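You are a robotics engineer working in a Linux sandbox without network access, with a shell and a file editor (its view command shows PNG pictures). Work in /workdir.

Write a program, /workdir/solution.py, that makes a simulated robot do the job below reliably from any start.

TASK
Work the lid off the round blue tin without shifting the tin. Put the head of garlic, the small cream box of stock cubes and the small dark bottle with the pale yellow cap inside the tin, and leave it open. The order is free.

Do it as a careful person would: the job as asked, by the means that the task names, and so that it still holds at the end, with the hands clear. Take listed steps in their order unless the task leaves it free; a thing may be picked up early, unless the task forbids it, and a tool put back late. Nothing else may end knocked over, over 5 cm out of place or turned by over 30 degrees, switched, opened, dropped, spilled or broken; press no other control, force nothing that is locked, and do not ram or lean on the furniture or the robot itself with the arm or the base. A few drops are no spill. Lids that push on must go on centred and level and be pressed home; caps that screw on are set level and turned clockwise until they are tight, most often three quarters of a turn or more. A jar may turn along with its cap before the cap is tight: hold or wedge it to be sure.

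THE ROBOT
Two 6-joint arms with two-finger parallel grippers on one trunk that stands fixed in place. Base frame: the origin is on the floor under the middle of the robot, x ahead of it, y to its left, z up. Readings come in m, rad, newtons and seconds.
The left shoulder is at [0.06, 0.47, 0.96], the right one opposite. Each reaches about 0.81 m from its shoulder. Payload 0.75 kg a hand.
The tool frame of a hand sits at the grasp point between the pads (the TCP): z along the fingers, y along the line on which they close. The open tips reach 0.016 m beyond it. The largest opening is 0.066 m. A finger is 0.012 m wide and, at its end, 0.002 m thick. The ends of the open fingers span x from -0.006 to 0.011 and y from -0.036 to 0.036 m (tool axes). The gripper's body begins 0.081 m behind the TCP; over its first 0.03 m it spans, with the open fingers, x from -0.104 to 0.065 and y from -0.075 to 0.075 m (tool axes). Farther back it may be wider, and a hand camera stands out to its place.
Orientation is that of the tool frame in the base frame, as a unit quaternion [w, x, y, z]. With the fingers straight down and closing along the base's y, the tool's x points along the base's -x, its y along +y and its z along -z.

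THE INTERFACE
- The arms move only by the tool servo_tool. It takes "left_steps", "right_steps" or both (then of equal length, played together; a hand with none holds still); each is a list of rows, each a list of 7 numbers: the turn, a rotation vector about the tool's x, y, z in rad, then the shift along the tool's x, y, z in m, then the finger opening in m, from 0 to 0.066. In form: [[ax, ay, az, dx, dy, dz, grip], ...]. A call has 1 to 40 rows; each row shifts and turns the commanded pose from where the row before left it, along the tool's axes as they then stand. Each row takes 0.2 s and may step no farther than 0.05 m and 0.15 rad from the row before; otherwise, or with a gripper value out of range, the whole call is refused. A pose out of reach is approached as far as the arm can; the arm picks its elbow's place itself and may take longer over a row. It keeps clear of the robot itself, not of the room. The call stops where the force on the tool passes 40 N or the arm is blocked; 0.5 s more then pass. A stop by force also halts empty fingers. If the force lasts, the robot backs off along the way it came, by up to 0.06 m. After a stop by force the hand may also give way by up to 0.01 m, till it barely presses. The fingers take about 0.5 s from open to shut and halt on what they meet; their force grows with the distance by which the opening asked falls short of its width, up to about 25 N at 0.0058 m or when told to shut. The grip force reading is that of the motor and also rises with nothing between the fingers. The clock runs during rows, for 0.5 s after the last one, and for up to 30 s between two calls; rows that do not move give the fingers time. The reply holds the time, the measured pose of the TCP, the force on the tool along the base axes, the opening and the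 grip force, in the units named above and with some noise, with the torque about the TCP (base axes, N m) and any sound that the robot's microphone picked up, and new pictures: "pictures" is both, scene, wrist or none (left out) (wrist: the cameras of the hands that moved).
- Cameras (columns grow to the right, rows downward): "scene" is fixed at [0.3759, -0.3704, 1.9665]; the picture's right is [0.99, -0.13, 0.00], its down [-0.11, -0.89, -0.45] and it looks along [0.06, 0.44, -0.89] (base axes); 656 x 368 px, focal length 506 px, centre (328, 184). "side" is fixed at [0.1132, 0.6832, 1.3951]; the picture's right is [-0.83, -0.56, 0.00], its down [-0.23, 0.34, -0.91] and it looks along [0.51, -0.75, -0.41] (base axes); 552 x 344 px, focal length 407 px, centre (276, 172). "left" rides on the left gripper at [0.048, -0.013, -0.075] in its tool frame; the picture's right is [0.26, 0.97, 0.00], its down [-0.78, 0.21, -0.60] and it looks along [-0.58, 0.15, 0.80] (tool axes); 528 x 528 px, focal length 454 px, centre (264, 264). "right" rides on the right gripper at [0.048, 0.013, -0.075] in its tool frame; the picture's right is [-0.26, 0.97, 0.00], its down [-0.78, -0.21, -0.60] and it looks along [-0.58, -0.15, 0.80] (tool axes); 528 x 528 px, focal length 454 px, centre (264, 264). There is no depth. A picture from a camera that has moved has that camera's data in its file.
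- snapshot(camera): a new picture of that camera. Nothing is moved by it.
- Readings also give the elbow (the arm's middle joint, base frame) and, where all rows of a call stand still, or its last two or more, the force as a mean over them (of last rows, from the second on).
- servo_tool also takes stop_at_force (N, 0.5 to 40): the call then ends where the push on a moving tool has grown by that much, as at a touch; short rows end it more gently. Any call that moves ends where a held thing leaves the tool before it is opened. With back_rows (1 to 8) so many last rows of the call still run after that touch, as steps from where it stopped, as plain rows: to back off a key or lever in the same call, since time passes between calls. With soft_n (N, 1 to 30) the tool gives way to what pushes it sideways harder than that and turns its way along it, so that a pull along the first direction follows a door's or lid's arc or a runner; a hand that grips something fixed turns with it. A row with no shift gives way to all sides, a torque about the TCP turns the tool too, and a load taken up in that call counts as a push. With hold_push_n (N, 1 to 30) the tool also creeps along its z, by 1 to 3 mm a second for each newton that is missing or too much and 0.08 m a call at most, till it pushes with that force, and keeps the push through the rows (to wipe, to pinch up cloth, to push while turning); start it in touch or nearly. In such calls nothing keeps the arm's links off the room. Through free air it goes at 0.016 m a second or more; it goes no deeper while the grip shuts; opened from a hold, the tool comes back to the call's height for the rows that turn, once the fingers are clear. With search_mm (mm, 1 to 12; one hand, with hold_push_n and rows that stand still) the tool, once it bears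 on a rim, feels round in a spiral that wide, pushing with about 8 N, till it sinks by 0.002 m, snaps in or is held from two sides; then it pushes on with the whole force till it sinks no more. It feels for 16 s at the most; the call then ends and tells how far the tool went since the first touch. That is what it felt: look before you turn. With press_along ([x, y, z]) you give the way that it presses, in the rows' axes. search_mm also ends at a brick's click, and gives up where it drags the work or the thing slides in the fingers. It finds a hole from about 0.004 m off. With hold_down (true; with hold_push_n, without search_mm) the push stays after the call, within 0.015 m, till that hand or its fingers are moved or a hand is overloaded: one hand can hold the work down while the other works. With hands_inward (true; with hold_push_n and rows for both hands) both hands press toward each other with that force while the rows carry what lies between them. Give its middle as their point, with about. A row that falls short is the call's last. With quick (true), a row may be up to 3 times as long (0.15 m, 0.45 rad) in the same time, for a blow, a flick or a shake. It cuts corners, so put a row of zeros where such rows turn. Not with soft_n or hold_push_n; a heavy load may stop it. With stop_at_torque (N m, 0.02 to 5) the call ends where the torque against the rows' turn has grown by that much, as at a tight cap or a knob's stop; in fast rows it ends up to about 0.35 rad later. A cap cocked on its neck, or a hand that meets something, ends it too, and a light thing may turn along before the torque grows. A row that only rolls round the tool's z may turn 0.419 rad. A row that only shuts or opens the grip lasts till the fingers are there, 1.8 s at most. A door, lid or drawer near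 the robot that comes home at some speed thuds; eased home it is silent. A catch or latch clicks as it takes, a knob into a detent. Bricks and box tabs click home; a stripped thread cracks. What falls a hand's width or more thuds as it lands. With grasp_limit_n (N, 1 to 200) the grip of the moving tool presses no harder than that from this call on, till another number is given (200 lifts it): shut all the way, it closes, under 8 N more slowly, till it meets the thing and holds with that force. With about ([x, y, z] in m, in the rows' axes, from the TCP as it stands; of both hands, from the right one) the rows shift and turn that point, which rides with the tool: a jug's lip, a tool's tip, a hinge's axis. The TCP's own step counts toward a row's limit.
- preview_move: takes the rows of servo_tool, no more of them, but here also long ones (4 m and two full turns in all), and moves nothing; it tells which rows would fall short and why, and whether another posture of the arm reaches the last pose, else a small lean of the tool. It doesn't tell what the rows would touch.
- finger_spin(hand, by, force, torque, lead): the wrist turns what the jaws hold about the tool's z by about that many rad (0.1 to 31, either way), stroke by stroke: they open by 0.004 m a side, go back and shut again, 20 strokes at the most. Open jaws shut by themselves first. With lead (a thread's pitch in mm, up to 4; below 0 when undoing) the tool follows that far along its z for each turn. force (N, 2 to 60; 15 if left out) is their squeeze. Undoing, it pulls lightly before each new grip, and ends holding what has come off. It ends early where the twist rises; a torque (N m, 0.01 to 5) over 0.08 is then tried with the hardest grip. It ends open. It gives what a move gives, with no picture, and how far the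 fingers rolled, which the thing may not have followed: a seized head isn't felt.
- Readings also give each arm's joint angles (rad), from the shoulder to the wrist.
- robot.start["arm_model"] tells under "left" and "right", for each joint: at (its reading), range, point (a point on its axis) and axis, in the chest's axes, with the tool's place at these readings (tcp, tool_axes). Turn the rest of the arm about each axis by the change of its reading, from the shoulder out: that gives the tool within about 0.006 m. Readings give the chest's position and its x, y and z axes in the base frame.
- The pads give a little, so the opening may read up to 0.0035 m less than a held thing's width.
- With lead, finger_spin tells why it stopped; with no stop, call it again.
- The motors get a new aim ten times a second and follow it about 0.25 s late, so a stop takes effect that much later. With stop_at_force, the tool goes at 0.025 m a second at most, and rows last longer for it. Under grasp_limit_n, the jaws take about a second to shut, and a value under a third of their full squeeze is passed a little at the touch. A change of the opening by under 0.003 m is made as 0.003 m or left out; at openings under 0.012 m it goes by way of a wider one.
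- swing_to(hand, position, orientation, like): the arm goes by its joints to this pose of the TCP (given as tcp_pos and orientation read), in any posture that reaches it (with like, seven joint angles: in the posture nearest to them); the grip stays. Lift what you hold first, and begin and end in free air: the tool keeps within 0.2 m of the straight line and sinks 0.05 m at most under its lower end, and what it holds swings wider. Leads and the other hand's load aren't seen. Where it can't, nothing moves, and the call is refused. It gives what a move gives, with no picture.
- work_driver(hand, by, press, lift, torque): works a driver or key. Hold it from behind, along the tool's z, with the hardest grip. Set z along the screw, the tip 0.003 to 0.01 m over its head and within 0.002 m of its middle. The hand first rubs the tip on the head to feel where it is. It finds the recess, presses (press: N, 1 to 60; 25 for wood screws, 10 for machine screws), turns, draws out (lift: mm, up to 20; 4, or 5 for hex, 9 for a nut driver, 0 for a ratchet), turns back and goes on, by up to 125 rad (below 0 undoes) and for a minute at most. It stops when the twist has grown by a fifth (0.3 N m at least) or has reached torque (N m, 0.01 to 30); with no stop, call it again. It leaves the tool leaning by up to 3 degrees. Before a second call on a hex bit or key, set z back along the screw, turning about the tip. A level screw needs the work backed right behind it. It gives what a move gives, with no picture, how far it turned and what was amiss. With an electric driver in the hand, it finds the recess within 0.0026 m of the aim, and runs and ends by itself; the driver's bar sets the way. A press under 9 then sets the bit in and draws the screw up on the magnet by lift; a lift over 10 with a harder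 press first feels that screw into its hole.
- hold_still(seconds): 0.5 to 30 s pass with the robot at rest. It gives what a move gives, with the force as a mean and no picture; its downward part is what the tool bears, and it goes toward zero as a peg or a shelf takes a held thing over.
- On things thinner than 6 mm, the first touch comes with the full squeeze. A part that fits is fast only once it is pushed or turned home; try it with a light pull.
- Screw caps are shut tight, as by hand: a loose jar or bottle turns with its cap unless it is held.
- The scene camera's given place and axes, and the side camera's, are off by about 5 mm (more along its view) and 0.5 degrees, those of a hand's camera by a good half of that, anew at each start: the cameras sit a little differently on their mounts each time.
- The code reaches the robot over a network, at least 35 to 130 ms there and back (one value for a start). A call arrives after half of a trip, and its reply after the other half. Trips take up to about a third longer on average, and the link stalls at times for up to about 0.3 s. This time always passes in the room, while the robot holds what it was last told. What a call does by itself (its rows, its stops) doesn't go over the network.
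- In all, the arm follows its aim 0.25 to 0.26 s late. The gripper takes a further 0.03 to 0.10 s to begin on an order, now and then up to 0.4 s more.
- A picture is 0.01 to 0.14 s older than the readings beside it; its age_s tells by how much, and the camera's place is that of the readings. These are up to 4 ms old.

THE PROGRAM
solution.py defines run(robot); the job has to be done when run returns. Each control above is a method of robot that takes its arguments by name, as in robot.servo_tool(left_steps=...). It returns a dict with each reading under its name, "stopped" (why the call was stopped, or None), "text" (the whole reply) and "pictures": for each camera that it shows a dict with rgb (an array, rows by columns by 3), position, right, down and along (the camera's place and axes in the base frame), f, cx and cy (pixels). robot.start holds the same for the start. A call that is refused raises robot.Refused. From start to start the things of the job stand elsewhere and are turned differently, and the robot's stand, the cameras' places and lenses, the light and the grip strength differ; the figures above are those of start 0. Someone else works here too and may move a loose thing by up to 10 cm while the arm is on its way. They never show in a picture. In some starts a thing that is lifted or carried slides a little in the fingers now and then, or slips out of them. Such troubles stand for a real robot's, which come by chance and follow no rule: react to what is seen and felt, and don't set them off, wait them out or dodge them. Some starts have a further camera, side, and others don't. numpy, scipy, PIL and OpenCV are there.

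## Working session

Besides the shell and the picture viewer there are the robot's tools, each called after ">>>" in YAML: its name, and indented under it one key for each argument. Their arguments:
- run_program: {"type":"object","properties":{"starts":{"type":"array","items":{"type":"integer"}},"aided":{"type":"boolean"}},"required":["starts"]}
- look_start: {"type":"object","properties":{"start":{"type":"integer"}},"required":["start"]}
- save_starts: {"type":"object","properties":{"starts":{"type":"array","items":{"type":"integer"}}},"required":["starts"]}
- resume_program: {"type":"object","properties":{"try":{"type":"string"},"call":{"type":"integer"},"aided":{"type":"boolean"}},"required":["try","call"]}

Start 0 reads:
clock: 0.0
left_tcp_pos: [0.2599, 0.1295, 1.1815]
left_orientation: [-0.003, 0.001, 1.0, 0.005]
left_ft_force: [0.2, 0.0, 0.4]
left_wrist_torque: [-0.03, 0.02, -0.01]
left_width: 0.066
left_grasp_force: 0.2
left_joint angles: [1.04, 0.264, 0.0, 0.796, 0.0, 2.094, 1.038]
left_elbow: [0.1292, 0.353, 1.2339]
right_tcp_pos: [0.3003, -0.4698, 1.1581]
right_orientation: [-0.004, 0.001, 1.0, 0.0]
right_ft_force: [0.4, -0.3, -0.4]
right_wrist_torque: [-0.05, -0.08, 0.0]
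right_width: 0.066
right_grasp_force: 0.0
right_joint angles: [0.0, -0.335, 0.0, 1.585, 0.0, 1.901, 0.002]
right_elbow: [0.017, -0.47, 1.2631]
chest position: [0.0, -0.0, 0.9599]
chest axes: [[1.0, 0.0, 0.0], [0.0, 1.0, 0.0], [0.0, 0.0, 1.0]]
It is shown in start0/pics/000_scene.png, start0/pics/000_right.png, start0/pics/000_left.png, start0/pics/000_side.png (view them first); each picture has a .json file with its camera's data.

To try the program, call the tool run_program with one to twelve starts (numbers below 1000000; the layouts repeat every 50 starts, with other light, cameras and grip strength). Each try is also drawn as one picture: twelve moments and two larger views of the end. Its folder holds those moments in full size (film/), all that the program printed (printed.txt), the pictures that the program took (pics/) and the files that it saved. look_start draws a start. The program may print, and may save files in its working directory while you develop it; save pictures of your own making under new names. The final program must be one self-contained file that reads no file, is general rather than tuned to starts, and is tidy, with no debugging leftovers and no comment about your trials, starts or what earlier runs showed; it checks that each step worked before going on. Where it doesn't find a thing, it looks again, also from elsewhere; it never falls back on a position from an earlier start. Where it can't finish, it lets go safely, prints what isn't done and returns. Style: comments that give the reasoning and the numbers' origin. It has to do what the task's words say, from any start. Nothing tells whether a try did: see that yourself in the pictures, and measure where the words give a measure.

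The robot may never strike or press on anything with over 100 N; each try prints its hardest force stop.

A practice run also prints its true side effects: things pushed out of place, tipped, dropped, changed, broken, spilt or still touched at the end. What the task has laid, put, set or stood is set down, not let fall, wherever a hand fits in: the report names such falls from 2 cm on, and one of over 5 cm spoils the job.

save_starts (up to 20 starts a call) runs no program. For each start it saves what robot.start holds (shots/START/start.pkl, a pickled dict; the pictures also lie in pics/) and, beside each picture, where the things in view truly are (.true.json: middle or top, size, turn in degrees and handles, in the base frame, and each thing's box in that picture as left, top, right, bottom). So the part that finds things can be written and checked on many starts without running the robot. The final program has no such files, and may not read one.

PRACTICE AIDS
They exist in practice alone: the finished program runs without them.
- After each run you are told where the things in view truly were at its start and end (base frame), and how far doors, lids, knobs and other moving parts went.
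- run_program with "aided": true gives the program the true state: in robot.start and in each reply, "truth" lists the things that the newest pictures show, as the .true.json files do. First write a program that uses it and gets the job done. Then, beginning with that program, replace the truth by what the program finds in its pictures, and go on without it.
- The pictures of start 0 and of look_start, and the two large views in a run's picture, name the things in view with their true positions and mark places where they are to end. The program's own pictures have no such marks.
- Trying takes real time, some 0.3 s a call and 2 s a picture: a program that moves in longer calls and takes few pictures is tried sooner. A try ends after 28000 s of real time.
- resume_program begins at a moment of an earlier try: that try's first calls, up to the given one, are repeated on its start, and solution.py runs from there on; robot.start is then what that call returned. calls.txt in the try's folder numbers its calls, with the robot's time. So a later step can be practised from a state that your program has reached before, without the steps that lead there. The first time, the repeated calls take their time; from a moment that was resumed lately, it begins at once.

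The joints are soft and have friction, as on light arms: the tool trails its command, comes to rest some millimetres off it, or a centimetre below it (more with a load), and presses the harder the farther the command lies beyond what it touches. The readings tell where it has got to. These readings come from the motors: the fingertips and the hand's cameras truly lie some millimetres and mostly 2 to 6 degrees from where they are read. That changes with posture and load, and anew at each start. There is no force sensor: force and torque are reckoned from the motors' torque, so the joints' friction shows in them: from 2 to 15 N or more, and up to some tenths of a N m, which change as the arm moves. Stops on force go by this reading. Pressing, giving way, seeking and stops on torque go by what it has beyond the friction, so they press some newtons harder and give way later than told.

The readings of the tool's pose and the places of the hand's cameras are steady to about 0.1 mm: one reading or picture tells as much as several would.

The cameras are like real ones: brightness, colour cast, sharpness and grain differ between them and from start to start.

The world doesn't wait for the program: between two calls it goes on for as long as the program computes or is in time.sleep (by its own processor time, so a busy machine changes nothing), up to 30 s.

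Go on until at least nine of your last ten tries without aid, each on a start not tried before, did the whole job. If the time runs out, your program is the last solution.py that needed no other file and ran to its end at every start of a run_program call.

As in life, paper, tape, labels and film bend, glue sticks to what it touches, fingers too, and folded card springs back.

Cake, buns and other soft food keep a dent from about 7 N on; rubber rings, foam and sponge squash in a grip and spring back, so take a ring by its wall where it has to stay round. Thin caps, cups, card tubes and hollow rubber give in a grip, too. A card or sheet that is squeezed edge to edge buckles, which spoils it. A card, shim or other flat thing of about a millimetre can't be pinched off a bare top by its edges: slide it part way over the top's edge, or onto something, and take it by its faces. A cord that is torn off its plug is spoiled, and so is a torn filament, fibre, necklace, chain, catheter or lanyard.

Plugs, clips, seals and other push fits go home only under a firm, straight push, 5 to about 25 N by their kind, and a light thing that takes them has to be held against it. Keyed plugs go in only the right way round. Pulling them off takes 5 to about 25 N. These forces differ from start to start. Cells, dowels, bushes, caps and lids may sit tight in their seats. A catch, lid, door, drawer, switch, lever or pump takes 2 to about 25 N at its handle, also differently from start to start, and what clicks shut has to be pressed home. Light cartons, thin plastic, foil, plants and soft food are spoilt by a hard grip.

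```bash
cd /workdir; ls -laR . | head -50; cat start0/pics/*.json; nproc; free -g; python3 -c "import sys; print(sys.version)"; pip list 2>/dev/null
```

```text
.:
total 16
drwxr-xr-x  4 agent agent 4096 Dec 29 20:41 .
drwxr-xr-x 22 root  root  4096 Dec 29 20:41 ..
drwxr-xr-x  2 agent agent 4096 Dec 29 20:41 pics
drwxr-xr-x  3 agent agent 4096 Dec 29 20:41 start0

./pics:
total 8
drwxr-xr-x 2 agent agent 4096 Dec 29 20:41 .
drwxr-xr-x 4 agent agent 4096 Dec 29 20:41 ..

./start0:
total 12
drwxr-xr-x 3 agent agent 4096 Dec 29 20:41 .
drwxr-xr-x 4 agent agent 4096 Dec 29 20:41 ..
drwxr-xr-x 2 agent agent 4096 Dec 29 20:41 pics

./start0/pics:
total 1412
drwxr-xr-x 2 agent agent   4096 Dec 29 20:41 .
drwxr-xr-x 3 agent agent   4096 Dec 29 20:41 ..
-rw-r--r-- 1 agent agent    197 Jan  1  1970 000_left.json
-rw-r--r-- 1 agent agent 404018 Jan  1  1970 000_left.png
-rw-r--r-- 1 agent agent    201 Jan  1  1970 000_right.json
-rw-r--r-- 1 agent agent 352777 Jan  1  1970 000_right.png
-rw-r--r-- 1 agent agent    199 Jan  1  1970 000_scene.json
-rw-r--r-- 1 agent agent 373167 Jan  1  1970 000_scene.png
-rw-r--r-- 1 agent agent    199 Jan  1  1970 000_side.json
-rw-r--r-- 1 agent agent 281988 Jan  1  1970 000_side.png
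{"position": [0.2115, 0.1165, 1.2564], "right": [-0.2553, 0.9668, 0.0096], "down": [0.7788, 0.1997, 0.5947], "along": [0.5729, 0.1593, -0.8039], "f": 454.2, "cx": 264.0, "cy": 264.0, "age_s": 0.05}{"position": [0.2523, -0.4562, 1.2341], "right": [0.2566, 0.9665, -0.0021], "down": [0.7795, -0.2056, 0.5916], "along": [0.5714, -0.1535, -0.8062], "f": 454.2, "cx": 264.0, "cy": 264.0, "age_s": 0.032}{"position": [0.3759, -0.3704, 1.9665], "right": [0.9921, -0.1252, 0.0], "down": [-0.1119, -0.8868, -0.4483], "along": [0.0561, 0.4448, -0.8939], "f": 505.5, "cx": 328.0, "cy": 184.0, "age_s": 0.122}{"position": [0.1132, 0.6832, 1.3951], "right": [-0.8263, -0.5632, 0.0], "down": [-0.2291, 0.3361, -0.9135], "along": [0.5145, -0.7549, -0.4068], "f": 407.2, "cx": 276.0, "cy": 172.0, "age_s": 0.112}2
               total        used        free      shared  buff/cache   available
Mem:               3           0           3           0           0           3
Swap:              0           0           0
3.13.15 (main, Aug  5 2026, 12:25:43) [GCC 15.3.0]
```

View /workdir/start0/pics/000_scene.png

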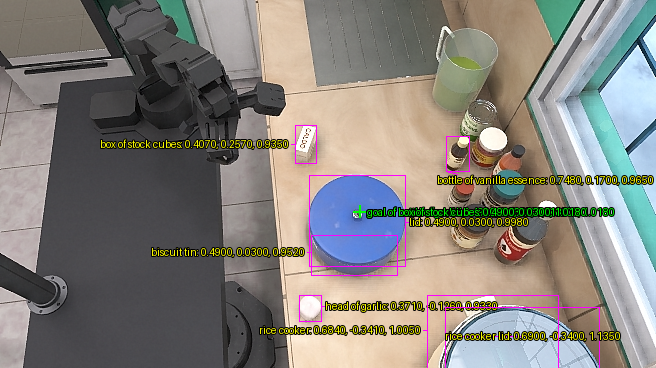

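View /workdir/start0/pics/000_right.png

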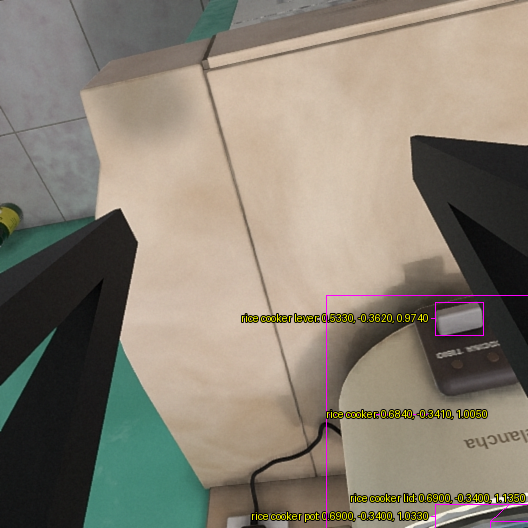

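View /workdir/start0/pics/000_left.png

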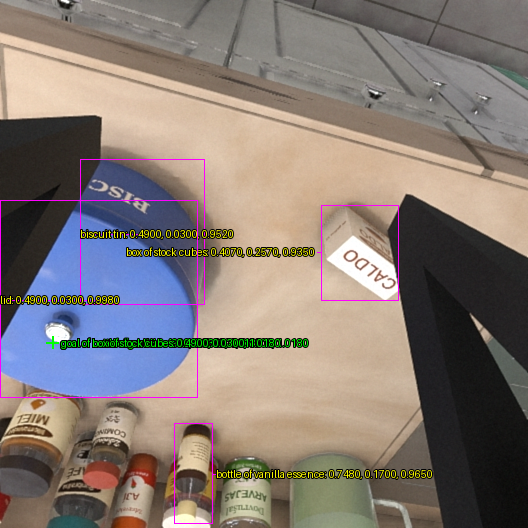

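View /workdir/start0/pics/000_side.png

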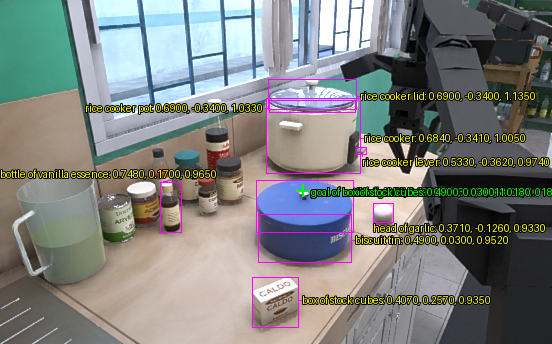

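>>> save_starts:
  starts: [0,1,2,3,4,5,6,7,8,9,10,11,12,13,14,15,16,17,18,19]

```text
shots/0: start.pkl, pics/000_scene.true.json, pics/000_right.true.json, pics/000_left.true.json, pics/000_side.true.json
shots/1: start.pkl, pics/000_scene.true.json, pics/000_right.true.json, pics/000_left.true.json, pics/000_side.true.json
shots/2: start.pkl, pics/000_scene.true.json, pics/000_right.true.json, pics/000_left.true.json, pics/000_side.true.json
shots/3: start.pkl, pics/000_scene.true.json, pics/000_right.true.json, pics/000_left.true.json, pics/000_side.true.json
shots/4: start.pkl, pics/000_scene.true.json, pics/000_right.true.json, pics/000_left.true.json, pics/000_side.true.json
shots/5: start.pkl, pics/000_scene.true.json, pics/000_right.true.json, pics/000_left.true.json, pics/000_side.true.json
shots/6: start.pkl, pics/000_scene.true.json, pics/000_right.true.json, pics/000_left.true.json, pics/000_side.true.json
shots/7: start.pkl, pics/000_scene.true.json, pics/000_right.true.json, pics/000_left.true.json, pics/000_side.true.json
shots/8: start.pkl, pics/000_scene.true.json, pics/000_right.true.json, pics/000_left.true.json, pics/000_side.true.json
shots/9: start.pkl, pics/000_scene.true.json, pics/000_right.true.json, pics/000_left.true.json, pics/000_side.true.json
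shots/10: start.pkl, pics/000_scene.true.json, pics/000_right.true.json, pics/000_left.true.json, pics/000_side.true.json
shots/11: start.pkl, pics/000_scene.true.json, pics/000_right.true.json, pics/000_left.true.json, pics/000_side.true.json
shots/12: start.pkl, pics/000_scene.true.json, pics/000_right.true.json, pics/000_left.true.json, pics/000_side.true.json
shots/13: start.pkl, pics/000_scene.true.json, pics/000_right.true.json, pics/000_left.true.json, pics/000_side.true.json
shots/14: start.pkl, pics/000_scene.true.json, pics/000_right.true.json, pics/000_left.true.json, pics/000_side.true.json
shots/15: start.pkl, pics/000_scene.true.json, pics/000_right.true.json, pics/000_left.true.json, pics/000_side.true.json
shots/16: start.pkl, pics/000_scene.true.json, pics/000_right.true.json, pics/000_left.true.json, pics/000_side.true.json
shots/17: start.pkl, pics/000_scene.true.json, pics/000_right.true.json, pics/000_left.true.json, pics/000_side.true.json
shots/18: start.pkl, pics/000_scene.true.json, pics/000_right.true.json, pics/000_left.true.json, pics/000_side.true.json
shots/19: start.pkl, pics/000_scene.true.json, pics/000_right.true.json, pics/000_left.true.json, pics/000_side.true.json
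```

```bash
cd /workdir; ls -R shots/0 shots/1; for f in shots/0/pics/*.true.json; do echo $f; cat $f; echo; done; python3 -c "
import pickle
d=pickle.load(open('shots/0/start.pkl','rb'))
for k,v in d.items():
    if k=='pictures':
        for c,p in v.items(): print(c,{kk:(vv if kk!='rgb' else vv.shape) for kk,vv in p.items()})
    else: print(k,repr(v))
"; python3 -c "
import numpy,scipy,cv2,PIL
print(numpy.__version__,scipy.__version__,cv2.__version__,PIL.__version__)"; python3 -c "import sklearn" ; python3 -c "import torch"; python3 -c "import matplotlib"; which gcc g++ cc
```

```text
shots/0:
pics
start.pkl

shots/0/pics:
000_left.json
000_left.png
000_left.true.json
000_right.json
000_right.png
000_right.true.json
000_scene.json
000_scene.png
000_scene.true.json
000_side.json
000_side.png
000_side.true.json

shots/1:
pics
start.pkl

shots/1/pics:
000_left.json
000_left.png
000_left.true.json
000_right.json
000_right.png
000_right.true.json
000_scene.json
000_scene.png
000_scene.true.json
000_side.json
000_side.png
000_side.true.json
shots/0/pics/000_left.true.json
{"time_s": 0.0, "things": [{"name": "biscuit tin", "centre": [0.49, 0.03, 0.952], "size": [0.196, 0.196, 0.085], "yaw": -90.0, "tilt": 0, "foot_top_z": [0.91, 0.995], "box": [80, 159, 204, 304]}, {"name": "bottle of vanilla essence", "centre": [0.748, 0.17, 0.965], "size": [0.038, 0.038, 0.11], "yaw": 18.0, "tilt": 0, "foot_top_z": [0.91, 1.02], "box": [174, 423, 212, 523]}, {"name": "head of garlic", "centre": [0.371, -0.126, 0.933], "size": [0.048, 0.046, 0.046], "yaw": 113.0, "tilt": 0, "foot_top_z": [0.91, 0.956]}, {"name": "box of stock cubes", "centre": [0.407, 0.257, 0.935], "size": [0.07, 0.03, 0.05], "yaw": -114.0, "tilt": 0, "foot_top_z": [0.91, 0.96], "box": [321, 205, 398, 300]}, {"name": "lid",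 "centre": [0.49, 0.03, 0.998], "size": [0.202, 0.202, 0.034], "yaw": -90.0, "tilt": 0, "foot_top_z": [0.981, 1.015], "handles": [[0.49, 0.03, 1.01]], "box": [0, 200, 197, 397]}, {"name": "rice cooker lever", "centre": [0.533, -0.362, 0.974], "moves": "slides", "axis": [0.0, 0.0, -1.0], "now": -0.0, "shut_open": [0.0, 0.016]}, {"name": "rice cooker lid", "centre": [0.69, -0.34, 1.135], "size": [0.25, 0.25, 0.058], "yaw": -90.0, "tilt": 0, "foot_top_z": [1.106, 1.164], "handles": [[0.69, -0.34, 1.158]]}, {"name": "rice cooker pot", "centre": [0.69, -0.34, 1.033], "size": [0.252, 0.252, 0.161], "yaw": -90.0, "tilt": 0, "foot_top_z": [0.952, 1.113]}, {"name": "rice cooker", "centre": [0.684, -0.341, 1.005], "size": [0.316, 0.28, 0.19], "yaw": -82.0, "tilt": 0, "foot_top_z": [0.91, 1.1]}]}
shots/0/pics/000_right.true.json
{"time_s": 0.0, "things": [{"name": "biscuit tin", "centre": [0.49, 0.03, 0.952], "size": [0.196, 0.196, 0.085], "yaw": -90.0, "tilt": 0, "foot_top_z": [0.91, 0.995]}, {"name": "bottle of vanilla essence", "centre": [0.748, 0.17, 0.965], "size": [0.038, 0.038, 0.11], "yaw": 18.0, "tilt": 0, "foot_top_z": [0.91, 1.02]}, {"name": "head of garlic", "centre": [0.371, -0.126, 0.933], "size": [0.048, 0.046, 0.046], "yaw": 113.0, "tilt": 0, "foot_top_z": [0.91, 0.956]}, {"name": "box of stock cubes", "centre": [0.407, 0.257, 0.935], "size": [0.07, 0.03, 0.05], "yaw": -114.0, "tilt": 0, "foot_top_z": [0.91, 0.96]}, {"name": "lid", "centre": [0.49, 0.03, 0.998], "size": [0.202, 0.202, 0.034], "yaw": -90.0, "tilt": 0, "foot_top_z": [0.981, 1.015], "handles": [[0.49, 0.03, 1.01]]}, {"name": "rice cooker lever", "centre": [0.533, -0.362, 0.974], "moves": "slides", "axis": [0.0, 0.0, -1.0], "now": -0.0, "shut_open": [0.0, 0.016], "box": [435, 302, 483, 335]}, {"name": "rice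 cooker lid", "centre": [0.69, -0.34, 1.135], "size": [0.25, 0.25, 0.058], "yaw": -90.0, "tilt": 0, "foot_top_z": [1.106, 1.164], "handles": [[0.69, -0.34, 1.158]], "box": [490, 521, 528, 528]}, {"name": "rice cooker pot", "centre": [0.69, -0.34, 1.033], "size": [0.252, 0.252, 0.161], "yaw": -90.0, "tilt": 0, "foot_top_z": [0.952, 1.113], "box": [435, 504, 528, 528]}, {"name": "rice cooker", "centre": [0.684, -0.341, 1.005], "size": [0.316, 0.28, 0.19], "yaw": -82.0, "tilt": 0, "foot_top_z": [0.91, 1.1], "box": [326, 295, 528, 528]}]}
shots/0/pics/000_scene.true.json
{"time_s": 0.0, "things": [{"name": "biscuit tin", "centre": [0.49, 0.03, 0.952], "size": [0.196, 0.196, 0.085], "yaw": -90.0, "tilt": 0, "foot_top_z": [0.91, 0.995], "box": [311, 235, 397, 275]}, {"name": "bottle of vanilla essence", "centre": [0.748, 0.17, 0.965], "size": [0.038, 0.038, 0.11], "yaw": 18.0, "tilt": 0, "foot_top_z": [0.91, 1.02], "box": [446, 136, 469, 171]}, {"name": "head of garlic", "centre": [0.371, -0.126, 0.933], "size": [0.048, 0.046, 0.046], "yaw": 113.0, "tilt": 0, "foot_top_z": [0.91, 0.956], "box": [299, 295, 321, 321]}, {"name": "box of stock cubes", "centre": [0.407, 0.257, 0.935], "size": [0.07, 0.03, 0.05], "yaw": -114.0, "tilt": 0, "foot_top_z": [0.91, 0.96], "box": [295, 125, 316, 163]}, {"name": "lid", "centre": [0.49, 0.03, 0.998], "size": [0.202, 0.202, 0.034], "yaw": -90.0, "tilt": 0, "foot_top_z": [0.981, 1.015], "handles": [[0.49, 0.03, 1.01]], "box": [309, 175, 405, 266]}, {"name": "rice cooker lever", "centre": [0.533, -0.362, 0.974], "moves": "slides", "axis": [0.0, 0.0, -1.0], "now": -0.0, "shut_open": [0.0, 0.016]}, {"name": "rice cooker lid", "centre": [0.69, -0.34, 1.135], "size": [0.25, 0.25, 0.058], "yaw": -90.0, "tilt": 0, "foot_top_z": [1.106, 1.164], "handles":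 [[0.69, -0.34, 1.158]], "box": [445, 307, 599, 368]}, {"name": "rice cooker pot", "centre": [0.69, -0.34, 1.033], "size": [0.252, 0.252, 0.161], "yaw": -90.0, "tilt": 0, "foot_top_z": [0.952, 1.113]}, {"name": "rice cooker", "centre": [0.684, -0.341, 1.005], "size": [0.316, 0.28, 0.19], "yaw": -82.0, "tilt": 0, "foot_top_z": [0.91, 1.1], "box": [427, 295, 558, 368]}]}
shots/0/pics/000_side.true.json
{"time_s": 0.0, "things": [{"name": "biscuit tin", "centre": [0.49, 0.03, 0.952], "size": [0.196, 0.196, 0.085], "yaw": -90.0, "tilt": 0, "foot_top_z": [0.91, 0.995], "box": [258, 214, 351, 262]}, {"name": "bottle of vanilla essence", "centre": [0.748, 0.17, 0.965], "size": [0.038, 0.038, 0.11], "yaw": 18.0, "tilt": 0, "foot_top_z": [0.91, 1.02], "box": [160, 182, 181, 232]}, {"name": "head of garlic", "centre": [0.371, -0.126, 0.933], "size": [0.048, 0.046, 0.046], "yaw": 113.0, "tilt": 0, "foot_top_z": [0.91, 0.956], "box": [373, 203, 393, 222]}, {"name": "box of stock cubes", "centre": [0.407, 0.257, 0.935], "size": [0.07, 0.03, 0.05], "yaw": -114.0, "tilt": 0, "foot_top_z": [0.91, 0.96], "box": [252, 277, 298, 327]}, {"name": "lid", "centre": [0.49, 0.03, 0.998], "size": [0.202, 0.202, 0.034], "yaw": -90.0, "tilt": 0, "foot_top_z": [0.981, 1.015], "handles": [[0.49, 0.03, 1.01]], "box": [256, 180, 353, 232]}, {"name": "rice cooker lever", "centre": [0.533, -0.362, 0.974], "moves": "slides", "axis": [0.0, 0.0, -1.0], "now": -0.0, "shut_open": [0.0, 0.016], "box": [356, 147, 366, 154]}, {"name": "rice cooker lid", "centre": [0.69, -0.34, 1.135], "size": [0.25, 0.25, 0.058], "yaw": -90.0, "tilt": 0, "foot_top_z": [1.106, 1.164], "handles": [[0.69, -0.34, 1.158]], "box": [268, 79, 356, 109]}, {"name": "rice cooker pot", "centre": [0.69, -0.34, 1.033], "size": [0.252, 0.252,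 0.161], "yaw": -90.0, "tilt": 0, "foot_top_z": [0.952, 1.113], "box": [269, 100, 355, 112]}, {"name": "rice cooker", "centre": [0.684, -0.341, 1.005], "size": [0.316, 0.28, 0.19], "yaw": -82.0, "tilt": 0, "foot_top_z": [0.91, 1.1], "box": [266, 98, 360, 173]}]}
stopped None
text 'clock: 0.0\nleft_tcp_pos: [0.2599, 0.1295, 1.1815]\nleft_orientation: [-0.003, 0.001, 1.0, 0.005]\nleft_ft_force: [0.2, 0.0, 0.4]\nleft_wrist_torque: [-0.03, 0.02, -0.01]\nleft_width: 0.066\nleft_grasp_force: 0.2\nleft_joint angles: [1.04, 0.264, 0.0, 0.796, 0.0, 2.094, 1.038]\nleft_elbow: [0.1292, 0.353, 1.2339]\nright_tcp_pos: [0.3003, -0.4698, 1.1581]\nright_orientation: [-0.004, 0.001, 1.0, 0.0]\nright_ft_force: [0.4, -0.3, -0.4]\nright_wrist_torque: [-0.05, -0.08, 0.0]\nright_width: 0.066\nright_grasp_force: 0.0\nright_joint angles: [0.0, -0.335, 0.0, 1.585, 0.0, 1.901, 0.002]\nright_elbow: [0.017, -0.47, 1.2631]\nchest position: [0.0, -0.0, 0.9599]\nchest axes: [[1.0, 0.0, 0.0], [0.0, 1.0, 0.0], [0.0, 0.0, 1.0]]'
clock 0.0
left_tcp_pos [0.2599, 0.1295, 1.1815]
left_orientation [-0.003, 0.001, 1.0, 0.005]
left_ft_force [0.2, 0.0, 0.4]
left_wrist_torque [-0.03, 0.02, -0.01]
left_width 0.066
left_grasp_force 0.2
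left_joint angles [1.04, 0.264, 0.0, 0.796, 0.0, 2.094, 1.038]
left_elbow [0.1292, 0.353, 1.2339]
right_tcp_pos [0.3003, -0.4698, 1.1581]
right_orientation [-0.004, 0.001, 1.0, 0.0]
right_ft_force [0.4, -0.3, -0.4]
right_wrist_torque [-0.05, -0.08, 0.0]
right_width 0.066
right_grasp_force 0.0
right_joint angles [0.0, -0.335, 0.0, 1.585, 0.0, 1.901, 0.002]
right_elbow [0.017, -0.47, 1.2631]
chest position [0.0, -0.0, 0.9599]
chest axes [[1.0, 0.0, 0.0], [0.0, 1.0, 0.0], [0.0, 0.0, 1.0]]
scene {'position': array([ 0.3759, -0.3704,  1.9665]), 'right': array([ 0.9921, -0.1252,  0.    ]), 'down': array([-0.1119, -0.8868, -0.4483]), 'along': array([ 0.0561,  0.4448, -0.8939]), 'f': 505.5, 'cx': 328.0, 'cy': 184.0, 'age_s': 0.122, 'rgb': (368, 656, 3)}
right {'position': array([ 0.2523, -0.4562,  1.2341]), 'right': array([ 0.2566,  0.9665, -0.0021]), 'down': array([ 0.7795, -0.2056,  0.5916]), 'along': array([ 0.5714, -0.1535, -0.8062]), 'f': 454.2, 'cx': 264.0, 'cy': 264.0, 'age_s': 0.032, 'rgb': (528, 528, 3)}
left {'position': array([0.2115, 0.1165, 1.2564]), 'right': array([-0.2553,  0.9668,  0.0096]), 'down': array([0.7788, 0.1997, 0.5947]), 'along': array([ 0.5729,  0.1593, -0.8039]), 'f': 454.2, 'cx': 264.0, 'cy': 264.0, 'age_s': 0.05, 'rgb': (528, 528, 3)}
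side {'position': array([0.1132, 0.6832, 1.3951]), 'right': array([-0.8263, -0.5632,  0.    ]), 'down': array([-0.2291,  0.3361, -0.9135]), 'along': array([ 0.5145, -0.7549, -0.4068]), 'f': 407.2, 'cx': 276.0, 'cy': 172.0, 'age_s': 0.112, 'rgb': (344, 552, 3)}
arm_model {'left': {'at': [1.03987, 0.2632, 0.00017, 0.79535, 0.0007, 2.09457, 1.03812], 'range': [[-3.05433, 3.05433], [-1.81514, 1.22173], [0.0, 0.0], [0.03491, 3.10669], [-3.05433, 3.05433], [-1.8326, 2.19911], [-3.05433, 3.05433]], 'point': [[0.06, 0.47, -0.048], [0.06, 0.47, 0.0], [0.06, 0.47, 0.0], [0.1286, 0.3531, 0.2742], [0.2169, 0.2028, 0.3722], [0.261, 0.1276, 0.4212], [0.2604, 0.1286, 0.3165]], 'axis': [[0.0, 0.0, -1.0], [0.8624, 0.5063, 0.0], [0.0, 0.0, 0.0], [0.8624, 0.5063, 0.0], [-0.4413, 0.7517, -0.4901], [0.8626, 0.506, -0.0007], [0.0064, -0.0096, 0.9999]], 'slides': [False, False, False, False, False, False, False], 'tcp': [0.2598, 0.1295, 0.2215], 'tool_axes': [[-1.0, 0.0014, 0.0056], [0.0015, 1.0, 0.0096], [-0.0056, 0.0096, -0.9999]]}, 'right': {'at': [0.0007, -0.33563, 0.0, 1.58406, 0.00035, 1.90084, 0.0014], 'range': [[-3.05433, 3.05433], [-1.81514, 1.22173], [0.0, 0.0], [0.03491, 3.10669], [-3.05433, 3.05433], [-1.8326, 2.19911], [-3.05433, 3.05433]], 'point': [[0.06, -0.47, -0.0481], [0.06, -0.47, 0.0], [0.06, -0.47, 0.0], [0.0174, -0.47, 0.3029], [0.2071, -0.4699, 0.3662], [0.302, -0.4698, 0.3979], [0.3012, -0.4698, 0.2931]], 'axis': [[0.0, 0.0, 1.0], [-0.0007, 1.0, 0.0], [0.0, 0.0, 0.0], [-0.0007, 1.0, 0.0], [0.9485, 0.0006, 0.3167], [-0.0008, 1.0, 0.0004], [-0.0079, 0.0004, -1.0]], 'slides': [False, False, False, False, False, False, False], 'tcp': [0.3005, -0.4698, 0.1982], 'tool_axes': [[-1.0, 0.0014, 0.0071], [0.0014, 1.0, 0.0004], [-0.0071, 0.0004, -1.0]]}}
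2.3.5 1.16.1 4.12.0 12.3.0Traceback (most recent call last):
  File "<string>", line 1, in <module>
    import sklearn
ModuleNotFoundError: No module named 'sklearn'
Traceback (most recent call last):
  File "<string>", line 1, in <module>
    import torch
ModuleNotFoundError: No module named 'torch'
Traceback (most recent call last):
  File "<string>", line 1, in <module>
    import matplotlib
ModuleNotFoundError: No module named 'matplotlib'
which: no gcc in (/usr/local/sbin:/usr/local/bin:/usr/sbin:/usr/bin:/sbin:/bin)
which: no g++ in (/usr/local/sbin:/usr/local/bin:/usr/sbin:/usr/bin:/sbin:/bin)
which: no cc in (/usr/local/sbin:/usr/local/bin:/usr/sbin:/usr/bin:/sbin:/bin)
```

```bash
cd /workdir; mkdir -p dev; cat > dev/mont.py <<'E'
import sys,cv2,numpy as np,pickle
def mont(ims,cols,labels=None,size=None):
    if size: ims=[cv2.resize(i,size,interpolation=cv2.INTER_AREA) for i in ims]
    h=max(i.shape[0] for i in ims); w=max(i.shape[1] for i in ims)
    rows=(len(ims)+cols-1)//cols
    M=np.zeros((rows*h,cols*w,3),np.uint8)
    for k,i in enumerate(ims):
        y,x=k//cols*h,k%cols*w
        M[y:y+i.shape[0],x:x+i.shape[1]]=i
        if labels: cv2.putText(M,str(labels[k]),(x+4,y+18),0,0.6,(0,255,255),2)
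    return M
if __name__=='__main__':
    cam=sys.argv[1]; a,b=int(sys.argv[2]),int(sys.argv[3]); cols=int(sys.argv[4])
    ims=[];L=[]
    for s in range(a,b):
        d=pickle.load(open(f'shots/{s}/start.pkl','rb'))
        if cam in d['pictures']:
            ims.append(d['pictures'][cam]['rgb'][:,:,::-1].copy());L.append(s)
    cv2.imwrite('dev/m.png',mont(ims,cols,L))
E
python3 dev/mont.py scene 0 12 3; cp dev/m.png dev/m1.png;  python3 dev/mont.py scene 12 20 3; cp dev/m.png dev/m2.png
python3 - <<'E'
import json,pickle
for s in range(20):
    t=json.load(open(f'shots/{s}/pics/000_scene.true.json'))['things']
    d=pickle.load(open(f'shots/{s}/start.pkl','rb'))
    print(s,d['chest position'],d['left_tcp_pos'],d['right_tcp_pos'],list(d['pictures']),d['pictures']['scene']['position'],d['pictures']['scene']['f'])
    for o in t:
        if 'rice cooker ' in o['name']: continue
        print('    ',o['name'],o['centre'],o.get('size'),o.get('yaw'),o.get('foot_top_z'))
E
```

```text
0 [0.0, -0.0, 0.9599] [0.2599, 0.1295, 1.1815] [0.3003, -0.4698, 1.1581] ['scene', 'right', 'left', 'side'] [ 0.3759 -0.3704  1.9665] 505.5
     biscuit tin [0.49, 0.03, 0.952] [0.196, 0.196, 0.085] -90.0 [0.91, 0.995]
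     bottle of vanilla essence [0.748, 0.17, 0.965] [0.038, 0.038, 0.11] 18.0 [0.91, 1.02]
     head of garlic [0.371, -0.126, 0.933] [0.048, 0.046, 0.046] 113.0 [0.91, 0.956]
     box of stock cubes [0.407, 0.257, 0.935] [0.07, 0.03, 0.05] -114.0 [0.91, 0.96]
     lid [0.49, 0.03, 0.998] [0.202, 0.202, 0.034] -90.0 [0.981, 1.015]
     rice cooker [0.684, -0.341, 1.005] [0.316, 0.28, 0.19] -82.0 [0.91, 1.1]
1 [0.0002, 0.0, 0.96] [0.2901, 0.204, 1.1826] [0.3005, -0.4703, 1.1582] ['scene', 'right', 'left', 'side'] [0.293  0.2521 1.9433] 505.5
     biscuit tin [0.44, 0.08, 0.952] [0.196, 0.196, 0.085] -90.0 [0.91, 0.995]
     bottle of vanilla essence [0.662, 0.217, 0.965] [0.038, 0.038, 0.11] -179.0 [0.91, 1.02]
     head of garlic [0.357, -0.103, 0.933] [0.048, 0.046, 0.046] 124.0 [0.91, 0.956]
     box of stock cubes [0.425, 0.311, 0.935] [0.07, 0.03, 0.05] 15.0 [0.91, 0.96]
     lid [0.44, 0.08, 0.998] [0.202, 0.202, 0.034] -90.0 [0.981, 1.015]
     rice cooker [0.634, -0.291, 1.005] [0.316, 0.28, 0.19] -82.0 [0.91, 1.1]
2 [0.0002, 0.0002, 0.96] [0.3006, 0.4699, 1.1828] [0.2523, -0.1441, 1.182] ['scene', 'right', 'left', 'side'] [0.4765 0.397  1.9403] 505.5
     biscuit tin [0.44, -0.12, 0.952] [0.196, 0.196, 0.085] -90.0 [0.91, 0.995]
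     bottle of vanilla essence [0.672, 0.048, 0.965] [0.038, 0.038, 0.11] -104.0 [0.91, 1.02]
     head of garlic [0.32, -0.269, 0.933] [0.048, 0.046, 0.046] 56.0 [0.91, 0.956]
     box of stock cubes [0.349, 0.181, 0.935] [0.07, 0.03, 0.05] -135.0 [0.91, 0.96]
     lid [0.44, -0.12, 0.998] [0.202, 0.202, 0.034] -90.0 [0.981, 1.015]
3 [-0.0001, 0.0001, 0.96] [0.3009, 0.4703, 1.1793] [0.2612, -0.128, 1.1821] ['scene', 'right', 'left', 'side'] [0.5116 0.2962 1.975 ] 505.5
     biscuit tin [0.49, -0.07, 0.952] [0.196, 0.196, 0.085] -90.0 [0.91, 0.995]
     bottle of vanilla essence [0.659, 0.102, 0.965] [0.038, 0.038, 0.11] 124.0 [0.91, 1.02]
     head of garlic [0.371, -0.268, 0.933] [0.048, 0.046, 0.046] -132.0 [0.91, 0.956]
     box of stock cubes [0.587, 0.183, 0.935] [0.07, 0.03, 0.05] 137.0 [0.91, 0.96]
     lid [0.49, -0.07, 0.998] [0.202, 0.202, 0.034] -90.0 [0.981, 1.015]
4 [0.0001, -0.0001, 0.96] [0.2519, 0.1441, 1.182] [0.3002, -0.4701, 1.1587] ['scene', 'right', 'left', 'side'] [ 0.5218 -0.1045  1.9928] 505.5
     biscuit tin [0.44, 0.08, 0.952] [0.196, 0.196, 0.085] -90.0 [0.91, 0.995]
     bottle of vanilla essence [0.613, 0.181, 0.965] [0.038, 0.038, 0.11] -39.0 [0.91, 1.02]
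     head of garlic [0.379, -0.168, 0.933] [0.048, 0.046, 0.046] 16.0 [0.91, 0.956]
     box of stock cubes [0.436, 0.269, 0.935] [0.07, 0.03, 0.05] 126.0 [0.91, 0.96]
     lid [0.44, 0.08, 0.998] [0.202, 0.202, 0.034] -90.0 [0.981, 1.015]
     rice cooker [0.634, -0.291, 1.005] [0.316, 0.28, 0.19] -82.0 [0.91, 1.1]
5 [-0.0, 0.0001, 0.9601] [0.3009, 0.47, 1.1786] [0.2567, -0.1362, 1.1823] ['scene', 'right', 'left', 'side'] [0.2366 0.0198 2.0104] 490.6
     biscuit tin [0.44, -0.07, 0.952] [0.196, 0.196, 0.085] -90.0 [0.91, 0.995]
     bottle of vanilla essence [0.601, 0.017, 0.965] [0.038, 0.038, 0.11] -36.0 [0.91, 1.02]
     head of garlic [0.342, -0.326, 0.933] [0.048, 0.046, 0.046] 54.0 [0.91, 0.956]
     box of stock cubes [0.439, 0.135, 0.935] [0.07, 0.03, 0.05] -151.0 [0.91, 0.96]
     lid [0.44, -0.07, 0.998] [0.202, 0.202, 0.034] -90.0 [0.981, 1.015]
6 [-0.0002, -0.0001, 0.9599] [0.3007, 0.4701, 1.1786] [0.2535, -0.1418, 1.1817] ['scene', 'right', 'left', 'side'] [0.6809 0.1023 1.957 ] 472.6
     biscuit tin [0.44, -0.07, 0.952] [0.196, 0.196, 0.085] -90.0 [0.91, 0.995]
     bottle of vanilla essence [0.618, 0.073, 0.965] [0.038, 0.038, 0.11] 58.0 [0.91, 1.02]
     head of garlic [0.394, -0.297, 0.933] [0.048, 0.046, 0.046] 177.0 [0.91, 0.956]
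     box of stock cubes [0.368, 0.167, 0.935] [0.07, 0.03, 0.05] 32.0 [0.91, 0.96]
     lid [0.44, -0.07, 0.998] [0.202, 0.202, 0.034] -90.0 [0.981, 1.015]
7 [-0.0002, -0.0001, 0.96] [0.2841, 0.2119, 1.2074] [0.3002, -0.4699, 1.1581] ['scene', 'right', 'left', 'side'] [ 0.2682 -0.0929  2.0075] 420.2
     biscuit tin [0.44, 0.08, 0.952] [0.196, 0.196, 0.085] -90.0 [0.91, 0.995]
     bottle of vanilla essence [0.626, 0.262, 0.965] [0.038, 0.038, 0.11] -84.0 [0.91, 1.02]
     head of garlic [0.356, -0.215, 0.933] [0.048, 0.046, 0.046] 6.0 [0.91, 0.956]
     box of stock cubes [0.405, 0.231, 0.935] [0.07, 0.03, 0.05] 71.0 [0.91, 0.96]
     lid [0.44, 0.08, 0.998] [0.202, 0.202, 0.034] -90.0 [0.981, 1.015]
     rice cooker [0.634, -0.291, 1.005] [0.316, 0.28, 0.19] -82.0 [0.91, 1.1]
8 [0.0002, 0.0, 0.96] [0.2528, 0.142, 1.1818] [0.2661, -0.1166, 1.1818] ['scene', 'right', 'left', 'side'] [0.5069 0.1321 1.8811] 505.5
     biscuit tin [0.54, -0.02, 0.952] [0.196, 0.196, 0.085] -90.0 [0.91, 0.995]
     bottle of vanilla essence [0.724, 0.185, 0.965] [0.038, 0.038, 0.11] -46.0 [0.91, 1.02]
     head of garlic [0.517, -0.21, 0.933] [0.048, 0.046, 0.046] -176.0 [0.91, 0.956]
     box of stock cubes [0.583, 0.179, 0.935] [0.07, 0.03, 0.05] 124.0 [0.91, 0.96]
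     lid [0.54, -0.02, 0.998] [0.202, 0.202, 0.034] -90.0 [0.981, 1.015]
9 [0.0001, 0.0, 0.9601] [0.2707, 0.1046, 1.181] [0.271, -0.1045, 1.181] ['scene', 'right', 'left', 'side'] [ 0.397  -0.0719  1.9343] 424.4
     biscuit tin [0.44, -0.07, 0.952] [0.196, 0.196, 0.085] -90.0 [0.91, 0.995]
     bottle of vanilla essence [0.646, 0.113, 0.965] [0.038, 0.038, 0.11] -108.0 [0.91, 1.02]
     head of garlic [0.312, -0.258, 0.933] [0.048, 0.046, 0.046] -65.0 [0.91, 0.956]
     box of stock cubes [0.432, 0.25, 0.935] [0.07, 0.03, 0.05] 43.0 [0.91, 0.96]
     lid [0.44, -0.07, 0.998] [0.202, 0.202, 0.034] -90.0 [0.981, 1.015]
10 [0.0002, 0.0001, 0.96] [0.3008, 0.4704, 1.1786] [0.2631, -0.1224, 1.1817] ['scene', 'right', 'left', 'side'] [0.7113 0.0988 1.956 ] 493.2
     biscuit tin [0.49, -0.07, 0.952] [0.196, 0.196, 0.085] -90.0 [0.91, 0.995]
     bottle of vanilla essence [0.673, 0.055, 0.965] [0.038, 0.038, 0.11] -91.0 [0.91, 1.02]
     head of garlic [0.362, -0.237, 0.933] [0.048, 0.046, 0.046] 173.0 [0.91, 0.956]
     box of stock cubes [0.495, 0.258, 0.935] [0.07, 0.03, 0.05] 98.0 [0.91, 0.96]
     lid [0.49, -0.07, 0.998] [0.202, 0.202, 0.034] -90.0 [0.981, 1.015]
11 [-0.0001, 0.0002, 0.9598] [0.3001, 0.4698, 1.1772] [0.3073, -0.1775, 1.1821] ['scene', 'right', 'left', 'side'] [0.5249 0.1345 1.9664] 505.5
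     biscuit tin [0.44, -0.02, 0.952] [0.196, 0.196, 0.085] -90.0 [0.91, 0.995]
     bottle of vanilla essence [0.58, 0.045, 0.965] [0.038, 0.038, 0.11] 30.0 [0.91, 1.02]
     head of garlic [0.317, -0.218, 0.933] [0.048, 0.046, 0.046] -178.0 [0.91, 0.956]
     box of stock cubes [0.434, 0.112, 0.935] [0.07, 0.03, 0.05] 179.0 [0.91, 0.96]
     lid [0.44, -0.02, 0.998] [0.202, 0.202, 0.034] -90.0 [0.981, 1.015]
     rice cooker [0.634, -0.391, 1.005] [0.316, 0.28, 0.19] -82.0 [0.91, 1.1]
     jar of honey [0.68, -0.06, 0.962] [0.068, 0.068, 0.105] -75.0 [0.91, 1.015]
12 [0.0001, -0.0, 0.9601] [0.3055, 0.1796, 1.1821] [0.3004, -0.4707, 1.1584] ['scene', 'right', 'left', 'side'] [0.3717 0.0474 1.9843] 505.5
     biscuit tin [0.49, -0.02, 0.952] [0.196, 0.196, 0.085] -90.0 [0.91, 0.995]
     bottle of vanilla essence [0.635, 0.167, 0.965] [0.038, 0.038, 0.11] -96.0 [0.91, 1.02]
     head of garlic [0.407, -0.273, 0.933] [0.048, 0.046, 0.046] 102.0 [0.91, 0.956]
     box of stock cubes [0.512, 0.271, 0.935] [0.07, 0.03, 0.05] -152.0 [0.91, 0.96]
     lid [0.49, -0.02, 0.998] [0.202, 0.202, 0.034] -90.0 [0.981, 1.015]
     rice cooker [0.684, -0.391, 1.005] [0.316, 0.28, 0.19] -82.0 [0.91, 1.1]
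13 [0.0002, 0.0001, 0.9599] [0.2898, 0.2039, 1.182] [0.3002, -0.4707, 1.158] ['scene', 'right', 'left', 'side'] [ 0.581  -0.2905  1.9463] 505.5
     biscuit tin [0.44, 0.08, 0.952] [0.196, 0.196, 0.085] -90.0 [0.91, 0.995]
     bottle of vanilla essence [0.592, 0.202, 0.965] [0.038, 0.038, 0.11] -84.0 [0.91, 1.02]
     head of garlic [0.427, -0.089, 0.933] [0.048, 0.046, 0.046] 33.0 [0.91, 0.956]
     box of stock cubes [0.484, 0.234, 0.935] [0.07, 0.03, 0.05] -73.0 [0.91, 0.96]
     lid [0.44, 0.08, 0.998] [0.202, 0.202, 0.034] -90.0 [0.981, 1.015]
     rice cooker [0.634, -0.291, 1.005] [0.316, 0.28, 0.19] -82.0 [0.91, 1.1]
14 [0.0, 0.0, 0.9599] [0.3004, 0.4698, 1.1581] [0.3007, -0.47, 1.1581] ['scene', 'right', 'left', 'side'] [-0.0037  0.0059  2.3389] 505.5
     biscuit tin [0.44, -0.02, 0.952] [0.196, 0.196, 0.085] -90.0 [0.91, 0.995]
     bottle of vanilla essence [0.667, 0.101, 0.965] [0.038, 0.038, 0.11] -84.0 [0.91, 1.02]
     head of garlic [0.382, -0.221, 0.933] [0.048, 0.046, 0.046] -27.0 [0.91, 0.956]
     box of stock cubes [0.498, 0.196, 0.935] [0.07, 0.03, 0.05] 147.0 [0.91, 0.96]
     rice cooker [0.634, -0.391, 1.005] [0.316, 0.28, 0.19] -82.0 [0.91, 1.1]
15 [-0.0002, 0.0001, 0.9601] [0.2882, 0.2065, 1.1823] [0.3004, -0.4705, 1.1582] ['scene', 'right', 'left', 'side'] [-0.1078 -0.1506  2.2783] 505.5
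     biscuit tin [0.44, 0.08, 0.952] [0.196, 0.196, 0.085] -90.0 [0.91, 0.995]
     bottle of vanilla essence [0.564, 0.249, 0.965] [0.038, 0.038, 0.11] -37.0 [0.91, 1.02]
     head of garlic [0.397, -0.17, 0.933] [0.048, 0.046, 0.046] -140.0 [0.91, 0.956]
     box of stock cubes [0.329, 0.235, 0.935] [0.07, 0.03, 0.05] -3.0 [0.91, 0.96]
     lid [0.44, 0.08, 0.998] [0.202, 0.202, 0.034] -90.0 [0.981, 1.015]
     rice cooker [0.634, -0.291, 1.005] [0.316, 0.28, 0.19] -82.0 [0.91, 1.1]
16 [-0.0, 0.0001, 0.9601] [0.2949, 0.1968, 1.1828] [0.2711, -0.1037, 1.1802] ['scene', 'right', 'left', 'side'] [ 0.49   -0.013   1.8943] 464.7
     biscuit tin [0.44, 0.03, 0.952] [0.196, 0.196, 0.085] -90.0 [0.91, 0.995]
     bottle of vanilla essence [0.621, 0.131, 0.965] [0.038, 0.038, 0.11] -1.0 [0.91, 1.02]
     head of garlic [0.37, -0.197, 0.933] [0.048, 0.046, 0.046] -2.0 [0.91, 0.956]
     box of stock cubes [0.515, 0.28, 0.935] [0.07, 0.03, 0.05] -30.0 [0.91, 0.96]
     lid [0.44, 0.03, 0.998] [0.202, 0.202, 0.034] -90.0 [0.981, 1.015]
17 [-0.0, -0.0002, 0.96] [0.3007, 0.4699, 1.1759] [0.2672, -0.1124, 1.1815] ['scene', 'right', 'left', 'side'] [ 0.4659 -0.0529  1.9387] 505.5
     biscuit tin [0.44, -0.02, 0.952] [0.196, 0.196, 0.085] -90.0 [0.91, 0.995]
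     bottle of vanilla essence [0.61, 0.023, 0.965] [0.038, 0.038, 0.11] 176.0 [0.91, 1.02]
     head of garlic [0.466, -0.165, 0.933] [0.048, 0.046, 0.046] -116.0 [0.91, 0.956]
     box of stock cubes [0.531, 0.217, 0.935] [0.07, 0.03, 0.05] -1.0 [0.91, 0.96]
     lid [0.44, -0.02, 0.998] [0.202, 0.202, 0.034] -90.0 [0.981, 1.015]
18 [-0.0, -0.0001, 0.9599] [0.3004, 0.4702, 1.1761] [0.2752, -0.097, 1.1814] ['scene', 'right', 'left', 'side'] [ 0.4243 -0.0366  1.9806] 375.8
     biscuit tin [0.49, -0.02, 0.952] [0.196, 0.196, 0.085] -90.0 [0.91, 0.995]
     bottle of vanilla essence [0.635, 0.047, 0.965] [0.038, 0.038, 0.11] 60.0 [0.91, 1.02]
     head of garlic [0.41, -0.246, 0.933] [0.048, 0.046, 0.046] 116.0 [0.91, 0.956]
     box of stock cubes [0.357, 0.221, 0.935] [0.07, 0.03, 0.05] -10.0 [0.91, 0.96]
     lid [0.49, -0.02, 0.998] [0.202, 0.202, 0.034] -90.0 [0.981, 1.015]
19 [-0.0001, 0.0, 0.9599] [0.2845, 0.2116, 1.1816] [0.3008, -0.4706, 1.1581] ['scene', 'right', 'left', 'side'] [ 0.1789 -0.3076  1.9561] 505.5
     biscuit tin [0.44, 0.03, 0.952] [0.196, 0.196, 0.085] -90.0 [0.91, 0.995]
     bottle of vanilla essence [0.644, 0.209, 0.965] [0.038, 0.038, 0.11] -178.0 [0.91, 1.02]
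     head of garlic [0.408, -0.113, 0.933] [0.048, 0.046, 0.046] 108.0 [0.91, 0.956]
     box of stock cubes [0.324, 0.242, 0.935] [0.07, 0.03, 0.05] -45.0 [0.91, 0.96]
     lid [0.44, 0.03, 0.998] [0.202, 0.202, 0.034] -90.0 [0.981, 1.015]
     rice cooker [0.634, -0.341, 1.005] [0.316, 0.28, 0.19] -82.0 [0.91, 1.1]
```

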